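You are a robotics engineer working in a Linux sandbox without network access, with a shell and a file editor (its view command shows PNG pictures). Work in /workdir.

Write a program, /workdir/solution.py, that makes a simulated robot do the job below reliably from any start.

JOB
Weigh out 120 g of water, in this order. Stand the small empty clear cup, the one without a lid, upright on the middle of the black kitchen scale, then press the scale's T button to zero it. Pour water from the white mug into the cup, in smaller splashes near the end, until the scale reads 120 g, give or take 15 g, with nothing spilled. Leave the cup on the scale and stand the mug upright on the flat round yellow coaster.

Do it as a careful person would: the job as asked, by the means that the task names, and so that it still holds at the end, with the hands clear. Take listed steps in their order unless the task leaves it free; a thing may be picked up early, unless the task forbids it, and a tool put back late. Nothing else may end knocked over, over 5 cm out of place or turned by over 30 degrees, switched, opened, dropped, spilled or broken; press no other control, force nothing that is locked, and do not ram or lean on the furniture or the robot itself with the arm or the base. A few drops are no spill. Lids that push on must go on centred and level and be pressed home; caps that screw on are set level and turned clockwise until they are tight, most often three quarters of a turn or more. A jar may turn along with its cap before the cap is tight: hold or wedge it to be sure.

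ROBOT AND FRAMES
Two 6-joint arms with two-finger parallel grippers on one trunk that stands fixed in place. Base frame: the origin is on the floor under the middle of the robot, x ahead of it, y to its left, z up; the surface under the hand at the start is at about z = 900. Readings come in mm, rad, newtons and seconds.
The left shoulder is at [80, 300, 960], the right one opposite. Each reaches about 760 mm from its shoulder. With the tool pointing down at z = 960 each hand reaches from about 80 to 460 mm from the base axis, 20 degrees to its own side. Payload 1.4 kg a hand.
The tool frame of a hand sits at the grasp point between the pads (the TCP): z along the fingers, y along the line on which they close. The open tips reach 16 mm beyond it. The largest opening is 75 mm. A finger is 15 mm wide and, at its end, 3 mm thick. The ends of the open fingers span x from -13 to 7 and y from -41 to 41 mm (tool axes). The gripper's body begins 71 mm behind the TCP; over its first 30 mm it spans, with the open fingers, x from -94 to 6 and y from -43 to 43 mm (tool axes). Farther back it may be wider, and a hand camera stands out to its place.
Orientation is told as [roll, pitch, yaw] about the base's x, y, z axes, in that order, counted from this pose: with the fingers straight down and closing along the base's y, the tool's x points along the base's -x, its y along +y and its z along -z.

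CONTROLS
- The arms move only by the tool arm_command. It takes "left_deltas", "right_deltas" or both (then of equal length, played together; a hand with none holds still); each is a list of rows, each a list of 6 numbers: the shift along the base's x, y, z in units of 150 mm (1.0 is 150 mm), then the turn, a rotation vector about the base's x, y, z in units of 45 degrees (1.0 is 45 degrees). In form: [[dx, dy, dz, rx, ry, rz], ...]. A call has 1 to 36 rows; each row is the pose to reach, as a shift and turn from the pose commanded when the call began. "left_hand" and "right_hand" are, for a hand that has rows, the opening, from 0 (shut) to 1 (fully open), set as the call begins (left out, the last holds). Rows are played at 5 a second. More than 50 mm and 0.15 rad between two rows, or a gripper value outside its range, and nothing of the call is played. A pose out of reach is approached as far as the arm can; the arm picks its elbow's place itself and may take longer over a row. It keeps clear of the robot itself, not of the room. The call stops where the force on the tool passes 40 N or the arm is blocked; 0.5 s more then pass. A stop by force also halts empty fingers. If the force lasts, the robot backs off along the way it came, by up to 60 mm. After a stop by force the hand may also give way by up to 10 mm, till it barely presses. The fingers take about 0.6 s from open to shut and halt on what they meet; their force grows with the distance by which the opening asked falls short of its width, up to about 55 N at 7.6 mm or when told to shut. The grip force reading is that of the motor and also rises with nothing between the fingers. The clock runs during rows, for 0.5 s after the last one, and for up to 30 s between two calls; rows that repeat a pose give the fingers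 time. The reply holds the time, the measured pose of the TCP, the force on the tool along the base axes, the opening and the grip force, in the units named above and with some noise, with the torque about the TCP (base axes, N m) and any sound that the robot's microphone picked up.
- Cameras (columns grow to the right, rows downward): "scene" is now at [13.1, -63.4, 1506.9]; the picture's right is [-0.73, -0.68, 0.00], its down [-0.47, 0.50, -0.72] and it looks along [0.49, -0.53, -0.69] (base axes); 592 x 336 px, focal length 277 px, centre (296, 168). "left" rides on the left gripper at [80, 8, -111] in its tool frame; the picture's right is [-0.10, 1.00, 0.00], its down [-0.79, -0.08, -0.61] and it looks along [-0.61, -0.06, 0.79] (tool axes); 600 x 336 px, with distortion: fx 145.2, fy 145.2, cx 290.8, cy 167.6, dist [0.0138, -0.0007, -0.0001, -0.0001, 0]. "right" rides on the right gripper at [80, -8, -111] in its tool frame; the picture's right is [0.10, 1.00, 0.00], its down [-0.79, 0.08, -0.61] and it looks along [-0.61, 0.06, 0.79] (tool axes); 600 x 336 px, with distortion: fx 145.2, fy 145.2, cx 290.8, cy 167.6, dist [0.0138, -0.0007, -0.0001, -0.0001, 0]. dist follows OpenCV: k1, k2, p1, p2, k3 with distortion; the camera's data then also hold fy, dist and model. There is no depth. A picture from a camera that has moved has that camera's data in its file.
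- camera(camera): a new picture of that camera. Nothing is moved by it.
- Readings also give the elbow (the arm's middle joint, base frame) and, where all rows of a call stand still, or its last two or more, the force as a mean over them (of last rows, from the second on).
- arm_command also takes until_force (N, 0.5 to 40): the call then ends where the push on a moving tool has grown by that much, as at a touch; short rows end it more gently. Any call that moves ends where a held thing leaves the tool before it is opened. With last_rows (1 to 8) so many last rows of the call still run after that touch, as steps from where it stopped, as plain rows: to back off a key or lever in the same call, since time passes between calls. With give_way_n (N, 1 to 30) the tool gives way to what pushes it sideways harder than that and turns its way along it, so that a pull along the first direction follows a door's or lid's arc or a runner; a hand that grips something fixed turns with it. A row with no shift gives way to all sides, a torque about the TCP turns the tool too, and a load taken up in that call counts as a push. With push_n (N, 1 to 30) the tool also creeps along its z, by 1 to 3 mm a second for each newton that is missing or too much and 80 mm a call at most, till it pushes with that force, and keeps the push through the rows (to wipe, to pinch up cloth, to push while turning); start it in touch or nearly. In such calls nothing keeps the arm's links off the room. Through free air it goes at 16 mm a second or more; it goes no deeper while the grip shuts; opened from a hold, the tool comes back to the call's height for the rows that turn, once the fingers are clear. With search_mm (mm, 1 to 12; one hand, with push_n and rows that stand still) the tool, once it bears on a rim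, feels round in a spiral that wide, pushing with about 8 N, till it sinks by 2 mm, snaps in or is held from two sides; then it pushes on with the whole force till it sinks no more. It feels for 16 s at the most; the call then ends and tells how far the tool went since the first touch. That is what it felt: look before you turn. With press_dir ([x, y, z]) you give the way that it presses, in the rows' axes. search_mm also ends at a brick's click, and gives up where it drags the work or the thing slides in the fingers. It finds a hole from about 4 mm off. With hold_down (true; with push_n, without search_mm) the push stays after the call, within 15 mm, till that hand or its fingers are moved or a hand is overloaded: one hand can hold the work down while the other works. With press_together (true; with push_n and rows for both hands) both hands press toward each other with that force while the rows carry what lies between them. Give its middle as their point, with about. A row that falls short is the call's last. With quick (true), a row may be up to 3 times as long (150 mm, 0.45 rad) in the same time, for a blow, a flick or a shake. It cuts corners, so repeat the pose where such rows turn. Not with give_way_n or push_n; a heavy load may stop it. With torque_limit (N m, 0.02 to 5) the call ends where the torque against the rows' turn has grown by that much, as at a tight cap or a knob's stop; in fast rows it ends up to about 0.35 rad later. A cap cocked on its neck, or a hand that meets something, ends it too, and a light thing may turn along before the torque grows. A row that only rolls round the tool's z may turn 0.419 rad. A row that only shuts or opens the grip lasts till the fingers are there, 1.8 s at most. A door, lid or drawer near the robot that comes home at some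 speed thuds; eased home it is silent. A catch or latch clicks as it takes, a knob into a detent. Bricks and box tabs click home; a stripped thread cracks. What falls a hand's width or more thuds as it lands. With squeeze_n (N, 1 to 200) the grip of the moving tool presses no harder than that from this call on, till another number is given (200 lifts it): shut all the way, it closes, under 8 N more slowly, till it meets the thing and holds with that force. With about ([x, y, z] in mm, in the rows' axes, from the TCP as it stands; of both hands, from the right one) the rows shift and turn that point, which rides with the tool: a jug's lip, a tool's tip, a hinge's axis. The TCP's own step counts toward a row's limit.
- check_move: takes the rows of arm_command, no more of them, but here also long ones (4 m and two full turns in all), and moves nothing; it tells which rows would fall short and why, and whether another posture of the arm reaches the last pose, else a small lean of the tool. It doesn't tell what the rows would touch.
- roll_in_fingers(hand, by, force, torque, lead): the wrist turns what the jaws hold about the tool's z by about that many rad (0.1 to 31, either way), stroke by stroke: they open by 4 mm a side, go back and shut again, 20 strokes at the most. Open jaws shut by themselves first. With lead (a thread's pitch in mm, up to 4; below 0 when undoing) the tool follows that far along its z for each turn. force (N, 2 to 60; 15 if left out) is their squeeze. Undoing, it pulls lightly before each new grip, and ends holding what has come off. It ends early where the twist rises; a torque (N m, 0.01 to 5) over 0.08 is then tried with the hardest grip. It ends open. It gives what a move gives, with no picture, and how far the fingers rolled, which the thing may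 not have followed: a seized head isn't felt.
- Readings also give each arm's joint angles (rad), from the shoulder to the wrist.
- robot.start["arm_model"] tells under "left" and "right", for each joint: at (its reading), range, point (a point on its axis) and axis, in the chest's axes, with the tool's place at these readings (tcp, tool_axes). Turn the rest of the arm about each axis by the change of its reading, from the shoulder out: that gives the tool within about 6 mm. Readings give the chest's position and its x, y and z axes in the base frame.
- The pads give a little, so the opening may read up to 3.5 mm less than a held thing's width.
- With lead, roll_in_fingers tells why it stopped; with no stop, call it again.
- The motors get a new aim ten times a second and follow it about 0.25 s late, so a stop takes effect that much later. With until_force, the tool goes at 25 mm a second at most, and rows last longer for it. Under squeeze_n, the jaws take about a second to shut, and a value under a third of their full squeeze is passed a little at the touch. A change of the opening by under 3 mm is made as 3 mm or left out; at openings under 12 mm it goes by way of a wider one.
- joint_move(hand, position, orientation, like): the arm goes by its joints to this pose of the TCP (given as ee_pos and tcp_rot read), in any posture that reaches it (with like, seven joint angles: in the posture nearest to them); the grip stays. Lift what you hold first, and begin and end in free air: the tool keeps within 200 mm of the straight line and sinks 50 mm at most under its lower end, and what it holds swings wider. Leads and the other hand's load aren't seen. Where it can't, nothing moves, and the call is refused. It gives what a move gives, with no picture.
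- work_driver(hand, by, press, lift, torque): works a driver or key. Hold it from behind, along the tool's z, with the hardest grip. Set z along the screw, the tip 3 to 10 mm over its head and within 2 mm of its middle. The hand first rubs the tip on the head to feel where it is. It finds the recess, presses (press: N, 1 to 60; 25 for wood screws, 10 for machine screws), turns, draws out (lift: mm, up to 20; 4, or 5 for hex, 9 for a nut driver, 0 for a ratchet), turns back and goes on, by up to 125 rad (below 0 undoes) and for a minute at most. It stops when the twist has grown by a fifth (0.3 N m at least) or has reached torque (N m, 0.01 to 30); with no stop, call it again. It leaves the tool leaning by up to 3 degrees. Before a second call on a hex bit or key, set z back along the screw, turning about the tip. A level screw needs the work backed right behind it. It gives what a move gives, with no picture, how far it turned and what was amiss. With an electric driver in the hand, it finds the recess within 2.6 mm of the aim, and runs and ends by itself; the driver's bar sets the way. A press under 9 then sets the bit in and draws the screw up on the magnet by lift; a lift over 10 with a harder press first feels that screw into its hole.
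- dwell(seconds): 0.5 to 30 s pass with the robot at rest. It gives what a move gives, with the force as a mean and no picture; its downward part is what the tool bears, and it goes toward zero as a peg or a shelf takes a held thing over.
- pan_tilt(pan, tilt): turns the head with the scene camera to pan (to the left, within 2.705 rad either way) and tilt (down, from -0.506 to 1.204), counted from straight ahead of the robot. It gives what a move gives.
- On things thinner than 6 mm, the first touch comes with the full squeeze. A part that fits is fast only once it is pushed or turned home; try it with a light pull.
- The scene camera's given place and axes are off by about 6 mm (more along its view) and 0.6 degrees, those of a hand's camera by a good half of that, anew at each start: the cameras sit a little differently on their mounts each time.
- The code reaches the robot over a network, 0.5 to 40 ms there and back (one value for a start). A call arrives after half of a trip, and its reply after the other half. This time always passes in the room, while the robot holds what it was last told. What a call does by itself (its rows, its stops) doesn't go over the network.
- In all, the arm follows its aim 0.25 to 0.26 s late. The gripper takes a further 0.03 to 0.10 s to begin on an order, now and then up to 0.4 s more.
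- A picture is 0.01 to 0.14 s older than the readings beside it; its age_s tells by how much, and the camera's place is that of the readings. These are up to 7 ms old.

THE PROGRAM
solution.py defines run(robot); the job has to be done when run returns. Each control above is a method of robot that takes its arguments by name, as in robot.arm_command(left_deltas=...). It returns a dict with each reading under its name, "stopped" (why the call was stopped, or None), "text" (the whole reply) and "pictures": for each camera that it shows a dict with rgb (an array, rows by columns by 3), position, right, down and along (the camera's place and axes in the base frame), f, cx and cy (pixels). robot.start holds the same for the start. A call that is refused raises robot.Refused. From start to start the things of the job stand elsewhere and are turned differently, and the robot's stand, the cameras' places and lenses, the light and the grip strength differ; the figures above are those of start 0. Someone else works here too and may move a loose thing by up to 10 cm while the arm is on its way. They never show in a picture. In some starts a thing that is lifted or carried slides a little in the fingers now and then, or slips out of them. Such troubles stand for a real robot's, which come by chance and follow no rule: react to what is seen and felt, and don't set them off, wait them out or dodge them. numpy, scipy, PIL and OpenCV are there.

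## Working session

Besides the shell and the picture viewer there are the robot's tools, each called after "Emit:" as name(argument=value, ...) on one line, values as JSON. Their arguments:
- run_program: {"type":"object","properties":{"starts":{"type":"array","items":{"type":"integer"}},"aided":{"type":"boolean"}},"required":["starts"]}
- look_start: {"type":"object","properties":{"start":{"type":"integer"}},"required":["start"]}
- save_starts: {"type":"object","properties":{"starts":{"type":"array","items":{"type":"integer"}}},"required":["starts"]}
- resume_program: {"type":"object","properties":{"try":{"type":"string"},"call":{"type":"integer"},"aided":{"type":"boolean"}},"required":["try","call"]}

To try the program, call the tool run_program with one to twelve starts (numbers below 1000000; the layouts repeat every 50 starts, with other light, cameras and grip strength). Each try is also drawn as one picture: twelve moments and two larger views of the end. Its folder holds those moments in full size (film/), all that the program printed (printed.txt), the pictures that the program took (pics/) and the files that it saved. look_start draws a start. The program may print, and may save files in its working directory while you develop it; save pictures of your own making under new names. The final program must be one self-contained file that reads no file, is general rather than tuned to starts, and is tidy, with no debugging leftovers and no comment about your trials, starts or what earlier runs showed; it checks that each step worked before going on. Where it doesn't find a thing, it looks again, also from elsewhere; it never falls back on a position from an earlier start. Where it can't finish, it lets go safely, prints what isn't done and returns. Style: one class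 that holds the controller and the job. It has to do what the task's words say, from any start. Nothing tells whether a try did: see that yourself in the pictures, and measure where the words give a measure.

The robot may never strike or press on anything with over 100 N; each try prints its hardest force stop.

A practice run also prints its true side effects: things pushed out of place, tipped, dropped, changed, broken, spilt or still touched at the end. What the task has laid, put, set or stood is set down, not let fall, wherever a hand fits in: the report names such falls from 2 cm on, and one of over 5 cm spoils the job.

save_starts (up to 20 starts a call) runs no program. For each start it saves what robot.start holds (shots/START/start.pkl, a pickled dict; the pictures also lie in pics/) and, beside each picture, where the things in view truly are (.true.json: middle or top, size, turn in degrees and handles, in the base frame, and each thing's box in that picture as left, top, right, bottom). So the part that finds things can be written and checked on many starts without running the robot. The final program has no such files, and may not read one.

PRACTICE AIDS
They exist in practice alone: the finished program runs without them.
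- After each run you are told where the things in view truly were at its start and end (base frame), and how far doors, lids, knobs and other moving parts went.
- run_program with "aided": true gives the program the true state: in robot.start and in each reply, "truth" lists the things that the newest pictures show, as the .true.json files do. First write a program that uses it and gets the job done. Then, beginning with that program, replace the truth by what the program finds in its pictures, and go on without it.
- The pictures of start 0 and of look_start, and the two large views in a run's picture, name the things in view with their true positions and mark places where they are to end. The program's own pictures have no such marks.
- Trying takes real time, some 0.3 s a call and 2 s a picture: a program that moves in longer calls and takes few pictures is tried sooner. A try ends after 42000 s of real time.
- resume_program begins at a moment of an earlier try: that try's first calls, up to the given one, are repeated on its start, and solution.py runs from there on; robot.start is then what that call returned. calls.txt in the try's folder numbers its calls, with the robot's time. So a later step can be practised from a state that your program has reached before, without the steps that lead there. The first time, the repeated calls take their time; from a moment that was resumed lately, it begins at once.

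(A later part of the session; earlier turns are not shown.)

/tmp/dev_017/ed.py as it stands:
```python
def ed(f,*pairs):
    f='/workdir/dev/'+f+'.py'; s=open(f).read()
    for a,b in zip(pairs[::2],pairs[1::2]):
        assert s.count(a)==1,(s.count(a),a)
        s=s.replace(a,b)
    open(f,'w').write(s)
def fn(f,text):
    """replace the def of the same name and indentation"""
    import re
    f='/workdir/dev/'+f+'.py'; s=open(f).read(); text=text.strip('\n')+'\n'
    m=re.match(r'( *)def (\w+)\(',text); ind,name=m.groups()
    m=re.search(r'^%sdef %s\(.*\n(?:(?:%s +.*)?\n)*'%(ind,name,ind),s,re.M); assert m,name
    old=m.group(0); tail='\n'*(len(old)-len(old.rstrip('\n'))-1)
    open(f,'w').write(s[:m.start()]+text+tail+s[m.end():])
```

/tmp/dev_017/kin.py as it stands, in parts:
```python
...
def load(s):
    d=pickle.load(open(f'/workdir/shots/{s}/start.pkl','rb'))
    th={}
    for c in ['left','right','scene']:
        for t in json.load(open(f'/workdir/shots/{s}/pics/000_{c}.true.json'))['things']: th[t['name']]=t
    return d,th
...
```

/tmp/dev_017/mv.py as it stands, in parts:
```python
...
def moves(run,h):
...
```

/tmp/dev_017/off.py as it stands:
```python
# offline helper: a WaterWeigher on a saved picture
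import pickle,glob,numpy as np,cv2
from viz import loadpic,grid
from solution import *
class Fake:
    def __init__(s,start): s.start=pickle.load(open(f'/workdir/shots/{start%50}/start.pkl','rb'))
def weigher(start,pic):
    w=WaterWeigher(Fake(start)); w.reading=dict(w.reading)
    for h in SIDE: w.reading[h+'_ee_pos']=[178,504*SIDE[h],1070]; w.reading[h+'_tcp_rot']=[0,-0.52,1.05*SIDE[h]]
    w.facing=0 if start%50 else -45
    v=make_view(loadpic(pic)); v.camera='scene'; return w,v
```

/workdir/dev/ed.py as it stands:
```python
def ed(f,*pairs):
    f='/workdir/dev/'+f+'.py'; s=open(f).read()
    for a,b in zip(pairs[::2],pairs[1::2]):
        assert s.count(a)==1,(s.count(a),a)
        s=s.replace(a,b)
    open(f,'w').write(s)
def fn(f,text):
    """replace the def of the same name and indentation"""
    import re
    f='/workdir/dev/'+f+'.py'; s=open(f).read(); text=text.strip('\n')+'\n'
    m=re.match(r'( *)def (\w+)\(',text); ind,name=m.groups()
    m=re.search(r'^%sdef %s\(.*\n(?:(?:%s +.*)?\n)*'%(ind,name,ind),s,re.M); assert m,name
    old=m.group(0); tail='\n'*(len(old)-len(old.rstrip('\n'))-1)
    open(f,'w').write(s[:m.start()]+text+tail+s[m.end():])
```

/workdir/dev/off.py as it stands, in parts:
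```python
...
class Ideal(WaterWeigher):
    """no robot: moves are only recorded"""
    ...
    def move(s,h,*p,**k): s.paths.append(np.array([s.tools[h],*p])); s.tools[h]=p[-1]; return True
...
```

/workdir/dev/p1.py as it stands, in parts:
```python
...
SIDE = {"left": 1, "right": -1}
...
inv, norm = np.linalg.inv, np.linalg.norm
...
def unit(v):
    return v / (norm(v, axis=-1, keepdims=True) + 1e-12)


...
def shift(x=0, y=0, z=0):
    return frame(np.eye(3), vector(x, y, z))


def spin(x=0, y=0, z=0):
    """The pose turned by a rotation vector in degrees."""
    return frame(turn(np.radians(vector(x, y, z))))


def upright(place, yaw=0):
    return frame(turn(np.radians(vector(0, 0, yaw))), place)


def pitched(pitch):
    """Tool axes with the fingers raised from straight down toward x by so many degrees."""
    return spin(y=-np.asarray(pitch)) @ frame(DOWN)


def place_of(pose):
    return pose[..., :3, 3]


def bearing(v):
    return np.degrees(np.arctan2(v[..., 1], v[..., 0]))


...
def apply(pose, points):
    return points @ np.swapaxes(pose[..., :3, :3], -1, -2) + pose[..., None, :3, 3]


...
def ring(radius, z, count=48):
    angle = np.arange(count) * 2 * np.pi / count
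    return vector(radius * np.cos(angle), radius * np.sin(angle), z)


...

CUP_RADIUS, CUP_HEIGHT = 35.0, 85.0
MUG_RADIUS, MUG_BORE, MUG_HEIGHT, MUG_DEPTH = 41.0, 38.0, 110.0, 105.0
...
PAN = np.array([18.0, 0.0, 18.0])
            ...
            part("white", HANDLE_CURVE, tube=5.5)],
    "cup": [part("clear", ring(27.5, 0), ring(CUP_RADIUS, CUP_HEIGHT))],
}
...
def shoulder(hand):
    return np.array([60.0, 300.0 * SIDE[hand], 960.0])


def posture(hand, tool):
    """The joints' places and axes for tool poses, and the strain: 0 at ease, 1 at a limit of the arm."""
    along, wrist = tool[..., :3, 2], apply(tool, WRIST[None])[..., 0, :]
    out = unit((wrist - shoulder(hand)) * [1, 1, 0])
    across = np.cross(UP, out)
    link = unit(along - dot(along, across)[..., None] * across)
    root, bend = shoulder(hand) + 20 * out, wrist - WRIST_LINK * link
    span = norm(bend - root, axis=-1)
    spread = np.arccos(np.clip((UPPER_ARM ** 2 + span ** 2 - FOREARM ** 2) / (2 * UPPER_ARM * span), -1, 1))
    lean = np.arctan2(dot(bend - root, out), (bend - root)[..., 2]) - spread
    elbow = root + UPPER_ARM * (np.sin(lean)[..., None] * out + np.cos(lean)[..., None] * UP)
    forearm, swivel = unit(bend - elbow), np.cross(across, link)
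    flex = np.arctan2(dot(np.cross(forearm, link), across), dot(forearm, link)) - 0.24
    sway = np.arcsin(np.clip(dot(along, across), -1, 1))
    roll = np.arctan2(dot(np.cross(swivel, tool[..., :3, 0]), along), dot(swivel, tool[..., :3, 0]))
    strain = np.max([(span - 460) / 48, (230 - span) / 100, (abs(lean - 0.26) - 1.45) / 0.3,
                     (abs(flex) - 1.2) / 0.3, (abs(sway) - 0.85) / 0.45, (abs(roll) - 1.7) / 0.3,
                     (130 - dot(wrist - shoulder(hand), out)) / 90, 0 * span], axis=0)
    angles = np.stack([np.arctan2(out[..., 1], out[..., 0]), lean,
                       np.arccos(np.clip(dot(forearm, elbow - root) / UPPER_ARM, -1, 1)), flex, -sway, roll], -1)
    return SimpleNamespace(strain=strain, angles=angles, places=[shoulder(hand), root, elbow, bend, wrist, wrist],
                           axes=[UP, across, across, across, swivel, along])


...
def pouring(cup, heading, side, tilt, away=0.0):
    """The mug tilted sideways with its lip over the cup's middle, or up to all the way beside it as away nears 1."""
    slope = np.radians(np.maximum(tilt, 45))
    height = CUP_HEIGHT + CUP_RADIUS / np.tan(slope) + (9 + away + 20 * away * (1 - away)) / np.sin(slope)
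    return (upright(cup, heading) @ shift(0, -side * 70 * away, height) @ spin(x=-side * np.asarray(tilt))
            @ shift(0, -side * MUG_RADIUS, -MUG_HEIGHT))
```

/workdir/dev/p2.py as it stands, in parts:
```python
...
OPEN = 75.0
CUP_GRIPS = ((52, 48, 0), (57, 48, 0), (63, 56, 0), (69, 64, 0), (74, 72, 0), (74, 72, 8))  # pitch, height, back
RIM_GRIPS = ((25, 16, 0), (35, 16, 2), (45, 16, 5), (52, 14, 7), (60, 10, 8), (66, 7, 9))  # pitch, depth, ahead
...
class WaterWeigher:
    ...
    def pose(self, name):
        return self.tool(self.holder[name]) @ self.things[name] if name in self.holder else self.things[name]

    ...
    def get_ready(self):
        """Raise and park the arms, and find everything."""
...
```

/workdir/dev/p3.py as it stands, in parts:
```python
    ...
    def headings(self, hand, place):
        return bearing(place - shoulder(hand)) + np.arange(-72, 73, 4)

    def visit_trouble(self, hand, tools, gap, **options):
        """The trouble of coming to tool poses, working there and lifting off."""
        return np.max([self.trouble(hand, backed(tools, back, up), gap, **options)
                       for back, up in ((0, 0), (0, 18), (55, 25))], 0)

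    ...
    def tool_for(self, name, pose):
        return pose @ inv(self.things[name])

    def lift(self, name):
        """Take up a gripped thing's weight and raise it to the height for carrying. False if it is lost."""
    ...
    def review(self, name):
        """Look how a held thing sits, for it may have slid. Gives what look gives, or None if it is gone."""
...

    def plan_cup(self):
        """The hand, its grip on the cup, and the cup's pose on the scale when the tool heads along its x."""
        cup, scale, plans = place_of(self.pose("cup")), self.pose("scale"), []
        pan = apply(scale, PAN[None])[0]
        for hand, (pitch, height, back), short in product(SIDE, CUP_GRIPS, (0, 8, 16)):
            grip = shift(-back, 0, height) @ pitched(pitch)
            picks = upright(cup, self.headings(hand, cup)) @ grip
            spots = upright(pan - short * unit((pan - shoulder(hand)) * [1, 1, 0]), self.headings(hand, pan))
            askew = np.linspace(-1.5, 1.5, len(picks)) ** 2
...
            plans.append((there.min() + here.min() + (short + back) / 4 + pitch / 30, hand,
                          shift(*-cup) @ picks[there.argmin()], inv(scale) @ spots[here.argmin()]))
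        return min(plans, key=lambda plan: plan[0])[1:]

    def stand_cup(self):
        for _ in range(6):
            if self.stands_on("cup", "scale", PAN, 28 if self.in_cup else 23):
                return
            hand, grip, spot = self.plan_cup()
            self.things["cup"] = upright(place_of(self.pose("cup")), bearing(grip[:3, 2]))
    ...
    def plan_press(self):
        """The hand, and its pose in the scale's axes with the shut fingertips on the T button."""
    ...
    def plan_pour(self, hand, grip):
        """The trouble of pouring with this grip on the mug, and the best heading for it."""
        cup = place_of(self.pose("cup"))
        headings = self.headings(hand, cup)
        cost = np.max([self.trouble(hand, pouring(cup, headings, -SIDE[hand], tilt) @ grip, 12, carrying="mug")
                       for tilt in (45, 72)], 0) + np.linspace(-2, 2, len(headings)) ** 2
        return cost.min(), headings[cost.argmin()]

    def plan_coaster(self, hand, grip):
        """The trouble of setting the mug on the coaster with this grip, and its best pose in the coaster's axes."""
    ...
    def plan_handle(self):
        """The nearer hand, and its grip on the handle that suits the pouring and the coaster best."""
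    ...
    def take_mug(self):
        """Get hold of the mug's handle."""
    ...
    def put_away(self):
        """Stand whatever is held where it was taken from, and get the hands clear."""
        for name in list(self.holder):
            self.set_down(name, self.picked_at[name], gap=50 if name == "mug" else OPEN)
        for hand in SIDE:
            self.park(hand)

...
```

```bash
cd /workdir && ./py - <<'E'
import pickle,numpy as np,glob
np.set_printoptions(precision=0,suppress=True,linewidth=220)
for d in ('018_start42',):
  M=pickle.load(open(f'/workdir/runs/{d}/moves.pkl','rb')); print(d)
  for n,kw,r,held in M[1:]:
    for h in ('left','right'):
      if h+'_deltas' in kw and r[h+'_joint angles'][3]<0.6: D=np.array(kw[h+'_deltas']); print(n,h,len(D),D[-1,:3]*150,r[h+'_ee_pos'],r[h+'_joint angles'][3],list(held))
print([j['range'] for j in M[0]['arm_model']['left']['joints']] if 'joints' in M[0]['arm_model']['left'] else M[0]['arm_model']['left'].keys())
E
```

```text
018_start42
29 left 20 [ 100. -190.   -8.] [725.1, -8.8, 1032.2] 0.398 ['cup']
30 left 3 [-2. -1.  2.] [724.2, -9.9, 1018.8] 0.41 ['cup']
31 left 3 [-0.  0.  5.] [723.1, -9.1, 1015.0] 0.463 ['cup']
32 left 3 [ 1. -0. 15.] [722.7, -10.7, 1050.8] 0.417 ['cup']
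33 left 4 [  2.   2. -38.] [724.3, -9.0, 1015.6] 0.45 ['cup']
34 left 3 [-1. -1. 22.] [724.3, -10.4, 1020.4] 0.436 ['cup']
104 right 27 [466. 377.  11.] [646.4, -139.1, 1096.3] 0.339 []
105 right 3 [-0. -2. -5.] [641.4, -139.7, 1065.3] 0.393 []
106 right 4 [ 5. -0. 29.] [640.3, -140.7, 1049.4] 0.356 []
107 right 5 [ 4.  1. 32.] [652.1, -137.2, 1105.4] 0.23 []
108 right 4 [ -5.  -3. -19.] [644.7, -139.9, 1118.8] 0.375 []
109 right 4 [  1.   1. -20.] [644.1, -139.5, 1076.4] 0.372 []
110 right 4 [-30. -18.  19.] [615.9, -156.4, 1081.0] 0.546 []
114 right 27 [466. 377.  10.] [645.0, -140.5, 1094.2] 0.367 []
117 right 5 [44. 25.  2.] [648.6, -136.3, 1046.1] 0.302 []
118 right 4 [-26. -19.  31.] [628.2, -153.4, 1114.6] 0.51 []
123 right 27 [464. 396.  30.] [650.6, -143.8, 1109.6] 0.276 []
124 right 4 [-1.  7. 28.] [647.2, -138.1, 1150.9] 0.237 []
125 right 4 [  5.   2. -27.] [649.7, -135.4, 1135.6] 0.351 []
126 right 3 [ 2.  0. -4.] [650.0, -135.8, 1107.4] 0.323 []
127 right 4 [ 1.  0. 29.] [651.5, -136.0, 1138.9] 0.333 []
128 right 3 [  1.   1. -18.] [651.5, -136.0, 1138.9] 0.333 []
131 right 8 [ 37.  19. -73.] [667.2, -127.6, 1080.6] 0.394 []
132 right 5 [ 18.  11. -23.] [669.2, -126.7, 1078.6] 0.4 []
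133 right 5 [ 13.   8. -18.] [669.2, -125.8, 1078.7] 0.391 []
134 right 5 [ 13.   8. -18.] [668.9, -124.6, 1067.0] 0.405 []
135 right 4 [14.  7. -9.] [668.9, -124.5, 1066.8] 0.407 []
136 right 4 [14.  7. -9.] [675.0, -122.0, 1072.4] 0.38 []
142 right 27 [467. 388.  16.] [649.5, -144.0, 1093.2] 0.286 []
143 right 3 [1. 7. 2.] [649.1, -137.1, 1081.1] 0.253 []
144 right 3 [-1.  0. 20.] [650.0, -136.9, 1078.9] 0.262 []
145 right 4 [ 1.  1. 13.] [650.2, -136.7, 1105.5] 0.309 []
146 right 3 [  1.   0. -19.] [648.9, -137.2, 1114.9] 0.332 []
147 right 4 [  2.   0. -15.] [645.2, -137.5, 1074.3] 0.367 []
148 right 4 [-31. -21.  15.] [617.0, -153.2, 1089.6] 0.562 []
152 right 27 [472. 385.  14.] [650.5, -135.8, 1082.2] 0.279 []
153 right 4 [-1. -2. 22.] [649.2, -135.7, 1087.1] 0.225 []
154 right 3 [ 2. -1.  6.] [647.0, -137.9, 1115.1] 0.223 []
155 right 4 [  3.   3. -27.] [649.7, -136.3, 1116.6] 0.279 []
156 right 4 [  1.   0. -16.] [650.3, -136.0, 1098.2] 0.316 []
159 right 5 [41. 22. -9.] [649.3, -136.1, 1102.3] 0.298 []
160 right 4 [-29. -18.  30.] [620.8, -151.8, 1118.5] 0.515 []
164 right 27 [470. 389.  27.] [654.0, -134.2, 1100.7] 0.321 []
165 right 4 [-3. -3. 30.] [653.2, -134.3, 1092.7] 0.342 []
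166 right 5 [-1. -1. 23.] [652.6, -133.8, 1111.3] 0.253 []
167 right 3 [-1. -2.  8.] [650.1, -135.5, 1123.5] 0.274 []
170 right 7 [ 38.  22. -68.] [653.7, -133.8, 1117.5] 0.321 []
171 right 4 [-29. -17.  30.] [627.2, -148.2, 1130.7] 0.503 []
175 right 27 [472. 385.  19.] [649.1, -144.0, 1098.6] 0.314 []
176 right 3 [1. 8. 5.] [647.4, -139.7, 1076.9] 0.253 []
177 right 4 [ 1.  2. 29.] [645.3, -139.8, 1108.0] 0.243 []
178 right 3 [  7.   4. -13.] [650.0, -136.2, 1111.6] 0.374 []
179 right 3 [-1. -0. -9.] [649.9, -136.3, 1100.6] 0.377 []
182 right 5 [ 40.  22. -16.] [659.1, -129.0, 1069.6] 0.33 []
183 right 6 [27. 14. 14.] [661.5, -127.7, 1071.7] 0.321 []
184 right 5 [21. 11. 10.] [666.8, -125.2, 1060.6] 0.251 []
185 right 5 [16.  8. 23.] [668.0, -124.0, 1100.8] 0.279 []
186 right 4 [ 17.   8. -16.] [668.6, -124.3, 1084.4] 0.305 []
187 right 4 [16.  8.  0.] [668.8, -122.8, 1072.1] 0.246 []
193 right 5 [ 19.   8. -10.] [648.6, -134.4, 1102.1] 0.232 []
194 right 4 [ 1. -2. 27.] [648.2, -134.5, 1120.1] 0.237 []
195 right 3 [ 3. -1.  3.] [651.2, -134.9, 1110.7] 0.251 []
196 right 3 [ 1.  0. 10.] [651.2, -134.9, 1110.7] 0.251 []
197 right 3 [ 1.  0. 10.] [650.9, -134.9, 1111.5] 0.236 []
198 right 4 [-28. -17.  11.] [622.6, -149.6, 1143.0] 0.564 []
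dict_keys(['at', 'range', 'point', 'axis', 'slides', 'tcp', 'tool_axes'])
```

```bash
cd /workdir && ./py - <<'E'
from ed import *
ed('p1','(span - 460) / 48','(span - 455) / 47','''CUP_RADIUS, CUP_HEIGHT = 35.0, 85.0''','''CUP_RADIUS, CUP_FOOT, CUP_HEIGHT = 35.0, 27.5, 85.0''','ring(27.5, 0)','ring(CUP_FOOT, 0)')
ed('p2','''CUP_GRIPS = ((52, 48, 0), (57, 48, 0), (63, 56, 0), (69, 64, 0), (74, 72, 0), (74, 72, 8))  # pitch, height, back''',
'''CUP_GRIPS = ((52, 48, 0), (57, 48, 0), (63, 56, 0), (69, 64, 0), (66, 72, 7), (60, 72, 14))  # pitch, height, lean''')
fn('p3','''
    def plan_cup(self):
        """The hand, its grip on the cup, and the cup's pose on the scale when the tool heads along its x.

        To a scale that is far off, the cup is held by the fingertips and lands leaning back a little.
        """
        cup, scale, plans = place_of(self.pose("cup")), self.pose("scale"), []
        pan = apply(scale, PAN[None])[0]
        for hand, (pitch, height, lean), short in product(SIDE, CUP_GRIPS, (0, 8, 16)):
            grip = shift(-lean / 2, 0, height) @ pitched(pitch)
            picks = upright(cup, self.headings(hand, cup)) @ grip
            spots = (upright(pan - short * unit((pan - shoulder(hand)) * [1, 1, 0]), self.headings(hand, pan))
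                     @ shift(-CUP_FOOT) @ spin(y=-lean) @ shift(CUP_FOOT))
            askew = np.linspace(-1.5, 1.5, len(picks)) ** 2
            there = self.visit_trouble(hand, picks, OPEN, touching="cup", berth=8) + askew
            here = self.visit_trouble(hand, spots @ grip, OPEN, carrying="cup", berth=8) + askew
            plans.append((there.min() + here.min() + (short + lean) / 4 + pitch / 30, hand,
                          shift(*-cup) @ picks[there.argmin()], inv(scale) @ spots[here.argmin()]))
        return min(plans, key=lambda plan: plan[0])[1:]
''')
E
./build final
cat > dev/reach.py <<'E'
from off import *
import sys
for L in map(int,sys.argv[1:]):
    w=Ideal(L); h,g,spot=w.plan_cup(); P=shift(*place_of(w.pose('cup')))@g
    loc=inv(upright(place_of(w.pose('cup')),bearing(g[:3,2])))@P; S=w.pose('scale')@spot
    e=lambda h,P:'%.2f'%posture(h,P).angles[...,2].min()
    print(L,h,place_of(loc),place_of(spot),'elbow pick',e(h,P),'place',e(h,S@loc),e(h,shift(z=22)@S@loc),end=' ')
    w.things['cup']=upright([*S[:2,3],918]); h,p=w.plan_press(); print('T',e(h,w.pose('scale')@p),end=' ')
    h,g=w.plan_handle(); hd=w.plan_pour(h,g); c=w.plan_coaster(h,g)[1]
    print(place_of(g),'pour %.1f'%hd[0],e(h,pouring(place_of(w.pose('cup')),hd[1],-SIDE[h],np.array([0,45,72]),np.array([1,0,0]))@g),'coaster',e(h,w.pose('coaster')@c@g),norm(c[:2,3]).round())
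E
./py dev/reach.py 42 43 29 32 17 0
cat > dev/grip.py <<'E'
def _run(s):
    global BITE
    s.get_ready()
    cup=apply(s.pose('scale'),PAN[None])[0]
    for BITE in (10.,0.,10.,0.):
        h=s.take_mug(); s.in_mug=s.in_mug or 256
        s.log('BITE',BITE)
        if s.lift('mug'):
            P=s.pose('mug'); up=upright(place_of(P),bearing(P[:3,0]))
            at=lambda t: s.tool_for('mug',up@shift(0,41,0)@spin(x=-np.asarray(t))@shift(0,-41,0))
            s.move(h,*at(np.linspace(0,30,4)),pace=.4)
            if s.review('mug'): s.move(h,*at(np.linspace(30,0,4)),pace=.4)
        s.put_away()
Dev.run=_run
E
./build grip
```

```text
1488 solution.py
42 left [-7. -0. 72.] [ 2.7  6.9 24.7] elbow pick 1.34 place 0.57 0.47 T 0.87 [-63.5   0.   71. ] pour 0.3 0.55 coaster 0.64 0.0
43 left [-0.  0. 56.] [18.  0. 18.] elbow pick 1.93 place 0.76 0.68 T 1.01 [-63.5   0.   63. ] pour 0.0 1.04 coaster 0.97 0.0
29 left [ 0.  0. 56.] [18.  0. 18.] elbow pick 1.96 place 1.06 0.99 T 1.06 [-63.5   0.   66. ] pour 0.0 0.69 coaster 0.96 0.0
32 left [ 0.  0. 56.] [18.  0. 18.] elbow pick 1.82 place 1.06 0.99 T 1.06 [-63.5   0.   66. ] pour 0.0 0.69 coaster 1.28 0.0
17 left [ 0.  0. 56.] [18.  0. 18.] elbow pick 2.00 place 0.92 0.84 T 0.99 [-63.5   0.   63. ] pour 0.0 1.41 coaster 1.34 0.0
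0 right [ 0.  0. 48.] [18.  0. 18.] elbow pick 1.33 place 1.84 1.78 T 1.73 [-63.5   0.   63. ] pour 0.0 2.05 coaster 2.18 0.0
1608 solution.py
```

Emit:
run_program(starts=[146,147,138,121,112,144], aided=true)

```text
start 146: the program ran to its end; ended at 225 s after 189 calls; force stops 0; side effects: none; picture: runs/023_start146/film.png
truly, at the start (base frame, mm): rinsing cup middle [570.0, 330.0, 943.0], turned 31.0 degrees; kitchen scale pan top [598.0, 90.0, 918.0], turned -90.0 degrees; kitchen scale tare button middle [494.0, 35.0, 919.0], slid to -0.0 (shut 0.0, open 2.0); plastic mug middle [529.0, -205.0, 955.0], turned 162.0 degrees; round coaster middle [692.0, -82.0, 902.0], turned 82.0 degrees; gear bearing middle [710.0, -300.0, 907.0], turned -90.0 degrees; sorting tray middle [737.0, -430.0, 917.0], turned -90.0 degrees; dryer heat dial middle [801.0, -230.0, 944.0], turned to -45.0 degrees (shut -45.0, open 45.0); dryer power switch middle [809.0, -283.0, 928.0], slid to 0.0 (shut 0.0, open 9.0); fox figurine middle [717.0, 529.0, 925.0], turned -100.0 degrees; penguin figurine middle [719.0, 589.0, 927.0], turned -70.0 degrees; kitchen scale middle [580.0, 90.0, 909.0], turned -90.0 degrees; gnome figurine middle [722.0, 645.0, 937.0], turned -105.0 degrees; chick figurine middle [722.0, 480.0, 920.0], turned -60.0 degrees; owl figurine middle [718.0, 699.0, 930.0], turned -80.0 degrees
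truly, at the end (base frame, mm): rinsing cup middle [570.0, 330.0, 943.0], turned 31.0 degrees; kitchen scale pan top [598.0, 90.0, 918.0], turned -90.0 degrees; plastic mug middle [548.0, -195.0, 955.0], turned 156.0 degrees; round coaster middle [692.0, -82.0, 902.0], turned 82.0 degrees
truly, parts that move: kitchen scale tare button slides from 0 (shut) to 2 (open) mm: -0 at the start, -0 to -0 on the way, -0 at the end; dryer heat dial turns from -45 (shut) to 45 (open) degrees: -45 at the start, -45 to -45 on the way, -45 at the end; dryer power switch slides from 0 (shut) to 9 (open) mm: 0 at the start, 0 to 0 on the way, 0 at the end; dryer lid turns from 0 (shut) to 100 (open) degrees: -0 at the start, -0 to -0 on the way, -0 at the end

start 147: the program ran to its end; ended at 332 s after 252 calls; force stops 0; side effects: none; picture: runs/023_start147/film.png
truly, at the start (base frame, mm): rinsing cup middle [579.0, 292.0, 943.0], turned -43.0 degrees; kitchen scale pan top [548.0, 90.0, 918.0], turned -90.0 degrees; kitchen scale tare button middle [444.0, 35.0, 919.0], slid to -0.0 (shut 0.0, open 2.0); plastic mug middle [483.0, -240.0, 955.0], turned 0.0 degrees; round coaster middle [656.0, -168.0, 902.0], turned -70.0 degrees; kitchen scale middle [530.0, 90.0, 909.0], turned -90.0 degrees; gear bearing middle [660.0, -300.0, 907.0], turned -90.0 degrees; sponge middle [700.0, 390.0, 916.0]; sorting tray middle [687.0, -430.0, 917.0], turned -90.0 degrees; chick figurine middle [672.0, 480.0, 920.0], turned -60.0 degrees; sanding block middle [720.0, 280.0, 915.0], turned -2.0 degrees; fox figurine middle [667.0, 529.0, 925.0], turned -100.0 degrees; plastic scraper middle [725.0, 212.0, 906.0], turned -90.0 degrees
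truly, at the end (base frame, mm): rinsing cup middle [579.0, 292.0, 943.0], turned -43.0 degrees; kitchen scale pan top [548.0, 90.0, 918.0], turned -90.0 degrees; plastic mug middle [445.0, -238.0, 955.0], turned -150.0 degrees; round coaster middle [656.0, -168.0, 902.0], turned -70.0 degrees
truly, parts that move: kitchen scale tare button slides from 0 (shut) to 2 (open) mm: -0 at the start, -0 to -0 on the way, -0 at the end; green gear turns from 0 (shut) to 360 (open) degrees: -0 at the start, -0 to -0 on the way, -0 at the end; green sun gear turns from 0 (shut) to 360 (open) degrees: 0 at the start, 0 to 0 on the way, 0 at the end; green gear turns from 0 (shut) to 360 (open) degrees: -0 at the start, -0 to -0 on the way, -0 at the end; green gear turns from 0 (shut) to 360 (open) degrees: -0 at the start, -0 to -0 on the way, -0 at the end; dryer start button slides from 0 (shut) to 2 (open) mm: -0 at the start, -0 to -0 on the way, -0 at the end; dryer heat dial turns from -45 (shut) to 45 (open) degrees: -45 at the start, -45 to -45 on the way, -45 at the end; dryer power switch slides from 0 (shut) to 9 (open) mm: 0 at the start, 0 to 0 on the way, 0 at the end

start 138: the program ran to its end; ended at 263 s after 215 calls; force stops 0; side effects: none; picture: runs/023_start138/film.png
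truly, at the start (base frame, mm): rinsing cup middle [562.0, 412.0, 943.0], turned 176.0 degrees; kitchen scale pan top [548.0, 90.0, 918.0], turned -90.0 degrees; kitchen scale tare button middle [444.0, 35.0, 919.0], slid to -0.0 (shut 0.0, open 2.0); plastic mug middle [528.0, -94.0, 955.0], turned 94.0 degrees; round coaster middle [661.0, -77.0, 902.0], turned 101.0 degrees; gear bearing middle [660.0, -300.0, 907.0], turned -90.0 degrees; penguin figurine middle [669.0, 589.0, 927.0], turned -70.0 degrees; sorting tray middle [687.0, -430.0, 917.0], turned -90.0 degrees; fox figurine middle [667.0, 529.0, 925.0], turned -100.0 degrees; gnome figurine middle [672.0, 645.0, 937.0], turned -105.0 degrees; chick figurine middle [672.0, 480.0, 920.0], turned -60.0 degrees; owl figurine middle [668.0, 699.0, 930.0], turned -80.0 degrees; kitchen scale middle [530.0, 90.0, 909.0], turned -90.0 degrees
truly, at the end (base frame, mm): rinsing cup middle [562.0, 412.0, 943.0], turned 176.0 degrees; kitchen scale pan top [548.0, 90.0, 918.0], turned -90.0 degrees; plastic mug middle [512.0, -118.0, 955.0], turned 176.0 degrees; round coaster middle [661.0, -77.0, 902.0], turned 101.0 degrees
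truly, parts that move: kitchen scale tare button slides from 0 (shut) to 2 (open) mm: -0 at the start, -0 to -0 on the way, -0 at the end; dryer heat dial turns from -45 (shut) to 45 (open) degrees: -45 at the start, -45 to -45 on the way, -45 at the end; dryer start button slides from 0 (shut) to 2 (open) mm: -0 at the start, -0 to -0 on the way, -0 at the end; green sun gear turns from 0 (shut) to 360 (open) degrees: 0 at the start, 0 to 0 on the way, 0 at the end; dryer lid turns from 0 (shut) to 100 (open) degrees: -0 at the start, -0 to -0 on the way, -0 at the end; dryer power switch slides from 0 (shut) to 9 (open) mm: 0 at the start, 0 to 0 on the way, 0 at the end; green gear turns from 0 (shut) to 360 (open) degrees: -0 at the start, -0 to -0 on the way, -0 at the end

start 121: the program ran to its end; ended at 253 s after 201 calls; force stops 0; side effects: none; picture: runs/023_start121/film.png
truly, at the start (base frame, mm): rinsing cup middle [628.0, 389.0, 943.0], turned -98.0 degrees; kitchen scale pan top [598.0, 90.0, 918.0], turned -90.0 degrees; kitchen scale tare button middle [494.0, 35.0, 919.0], slid to -0.0 (shut 0.0, open 2.0); plastic mug middle [482.0, -87.0, 955.0], turned -97.0 degrees; round coaster middle [720.0, -110.0, 902.0], turned 87.0 degrees; gear bearing middle [710.0, -300.0, 907.0], turned -90.0 degrees; sorting tray middle [737.0, -430.0, 917.0], turned -90.0 degrees; dryer heat dial middle [801.0, -230.0, 944.0], turned to -45.0 degrees (shut -45.0, open 45.0); dryer power switch middle [809.0, -283.0, 928.0], slid to 0.0 (shut 0.0, open 9.0); kitchen scale middle [580.0, 90.0, 909.0], turned -90.0 degrees; penguin figurine middle [719.0, 589.0, 927.0], turned -70.0 degrees; fox figurine middle [717.0, 529.0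, 925.0], turned -100.0 degrees
truly, at the end (base frame, mm): rinsing cup middle [628.0, 389.0, 943.0], turned -98.0 degrees; kitchen scale pan top [598.0, 90.0, 918.0], turned -90.0 degrees; plastic mug middle [463.0, -75.0, 955.0], turned -136.0 degrees; round coaster middle [720.0, -110.0, 902.0], turned 87.0 degrees
truly, parts that move: kitchen scale tare button slides from 0 (shut) to 2 (open) mm: -0 at the start, -0 to -0 on the way, -0 at the end; dryer heat dial turns from -45 (shut) to 45 (open) degrees: -45 at the start, -45 to -45 on the way, -45 at the end; dryer power switch slides from 0 (shut) to 9 (open) mm: 0 at the start, 0 to 0 on the way, 0 at the end; green sun gear turns from 0 (shut) to 360 (open) degrees: 0 at the start, 0 to 0 on the way, 0 at the end; dryer start button slides from 0 (shut) to 2 (open) mm: -0 at the start, -0 to -0 on the way, -0 at the end; green gear turns from 0 (shut) to 360 (open) degrees: -0 at the start, -0 to -0 on the way, -0 at the end; green gear turns from 0 (shut) to 360 (open) degrees: -0 at the start, -0 to -0 on the way, -0 at the end; green gear turns from 0 (shut) to 360 (open) degrees: -0 at the start, -0 to -0 on the way, -0 at the end

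start 112: the program ran to its end; ended at 253 s after 205 calls; force stops 0; side effects: none; picture: runs/023_start112/film.png
truly, at the start (base frame, mm): rinsing cup middle [478.0, 409.0, 943.0], turned 91.0 degrees; kitchen scale pan top [548.0, 90.0, 918.0], turned -90.0 degrees; kitchen scale tare button middle [444.0, 35.0, 919.0], slid to -0.0 (shut 0.0, open 2.0); plastic mug middle [438.0, -84.0, 955.0], turned 90.0 degrees; round coaster middle [617.0, -150.0, 902.0], turned -19.0 degrees; gear bearing middle [660.0, -300.0, 907.0], turned -90.0 degrees; penguin figurine middle [669.0, 589.0, 927.0], turned -70.0 degrees; fox figurine middle [667.0, 529.0, 925.0], turned -100.0 degrees; sorting tray middle [687.0, -430.0, 917.0], turned -90.0 degrees; gnome figurine middle [672.0, 645.0, 937.0], turned -105.0 degrees; chick figurine middle [672.0, 480.0, 920.0], turned -60.0 degrees; owl figurine middle [668.0, 699.0, 930.0], turned -80.0 degrees
truly, at the end (base frame, mm): rinsing cup middle [478.0, 409.0, 943.0], turned 91.0 degrees; kitchen scale pan top [548.0, 90.0, 918.0], turned -90.0 degrees; plastic mug middle [421.0, -103.0, 955.0], turned 178.0 degrees; round coaster middle [617.0, -150.0, 902.0], turned -19.0 degrees
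truly, parts that move: kitchen scale tare button slides from 0 (shut) to 2 (open) mm: -0 at the start, -0 to -0 on the way, -0 at the end; dryer heat dial turns from -45 (shut) to 45 (open) degrees: -45 at the start, -45 to -45 on the way, -45 at the end; dryer start button slides from 0 (shut) to 2 (open) mm: -0 at the start, -0 to -0 on the way, -0 at the end; dryer lid turns from 0 (shut) to 100 (open) degrees: -0 at the start, -0 to -0 on the way, -0 at the end; green sun gear turns from 0 (shut) to 360 (open) degrees: 0 at the start, 0 to 0 on the way, 0 at the end; dryer power switch slides from 0 (shut) to 9 (open) mm: 0 at the start, 0 to 0 on the way, 0 at the end

start 144: the program ran to its end; ended at 224 s after 186 calls; force stops 0; side effects: none; picture: runs/023_start144/film.png
truly, at the start (base frame, mm): rinsing cup middle [505.0, 342.0, 943.0], turned 64.0 degrees; kitchen scale pan top [548.0, 140.0, 918.0], turned -90.0 degrees; kitchen scale tare button middle [444.0, 85.0, 919.0], slid to -0.0 (shut 0.0, open 2.0); plastic mug middle [471.0, -164.0, 955.0], turned 155.0 degrees; round coaster middle [663.0, -130.0, 902.0], turned -100.0 degrees; gear bearing middle [660.0, -250.0, 907.0], turned -90.0 degrees; sorting tray middle [687.0, -380.0, 917.0], turned -90.0 degrees; fox figurine middle [667.0, 579.0, 925.0], turned -100.0 degrees; chick figurine middle [672.0, 530.0, 920.0], turned -60.0 degrees; penguin figurine middle [669.0, 639.0, 927.0], turned -70.0 degrees; gnome figurine middle [672.0, 695.0, 937.0], turned -105.0 degrees; owl figurine middle [668.0, 749.0, 930.0], turned -80.0 degrees; sponge middle [700.0, 440.0, 916.0]
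truly, at the end (base frame, mm): rinsing cup middle [505.0, 342.0, 943.0], turned 64.0 degrees; kitchen scale pan top [548.0, 140.0, 918.0], turned -90.0 degrees; plastic mug middle [462.0, -157.0, 955.0], turned 159.0 degrees; round coaster middle [663.0, -130.0, 902.0], turned -100.0 degrees
truly, parts that move: kitchen scale tare button slides from 0 (shut) to 2 (open) mm: -0 at the start, -0 to -0 on the way, -0 at the end; dryer heat dial turns from -45 (shut) to 45 (open) degrees: -45 at the start, -45 to -45 on the way, -45 at the end
```

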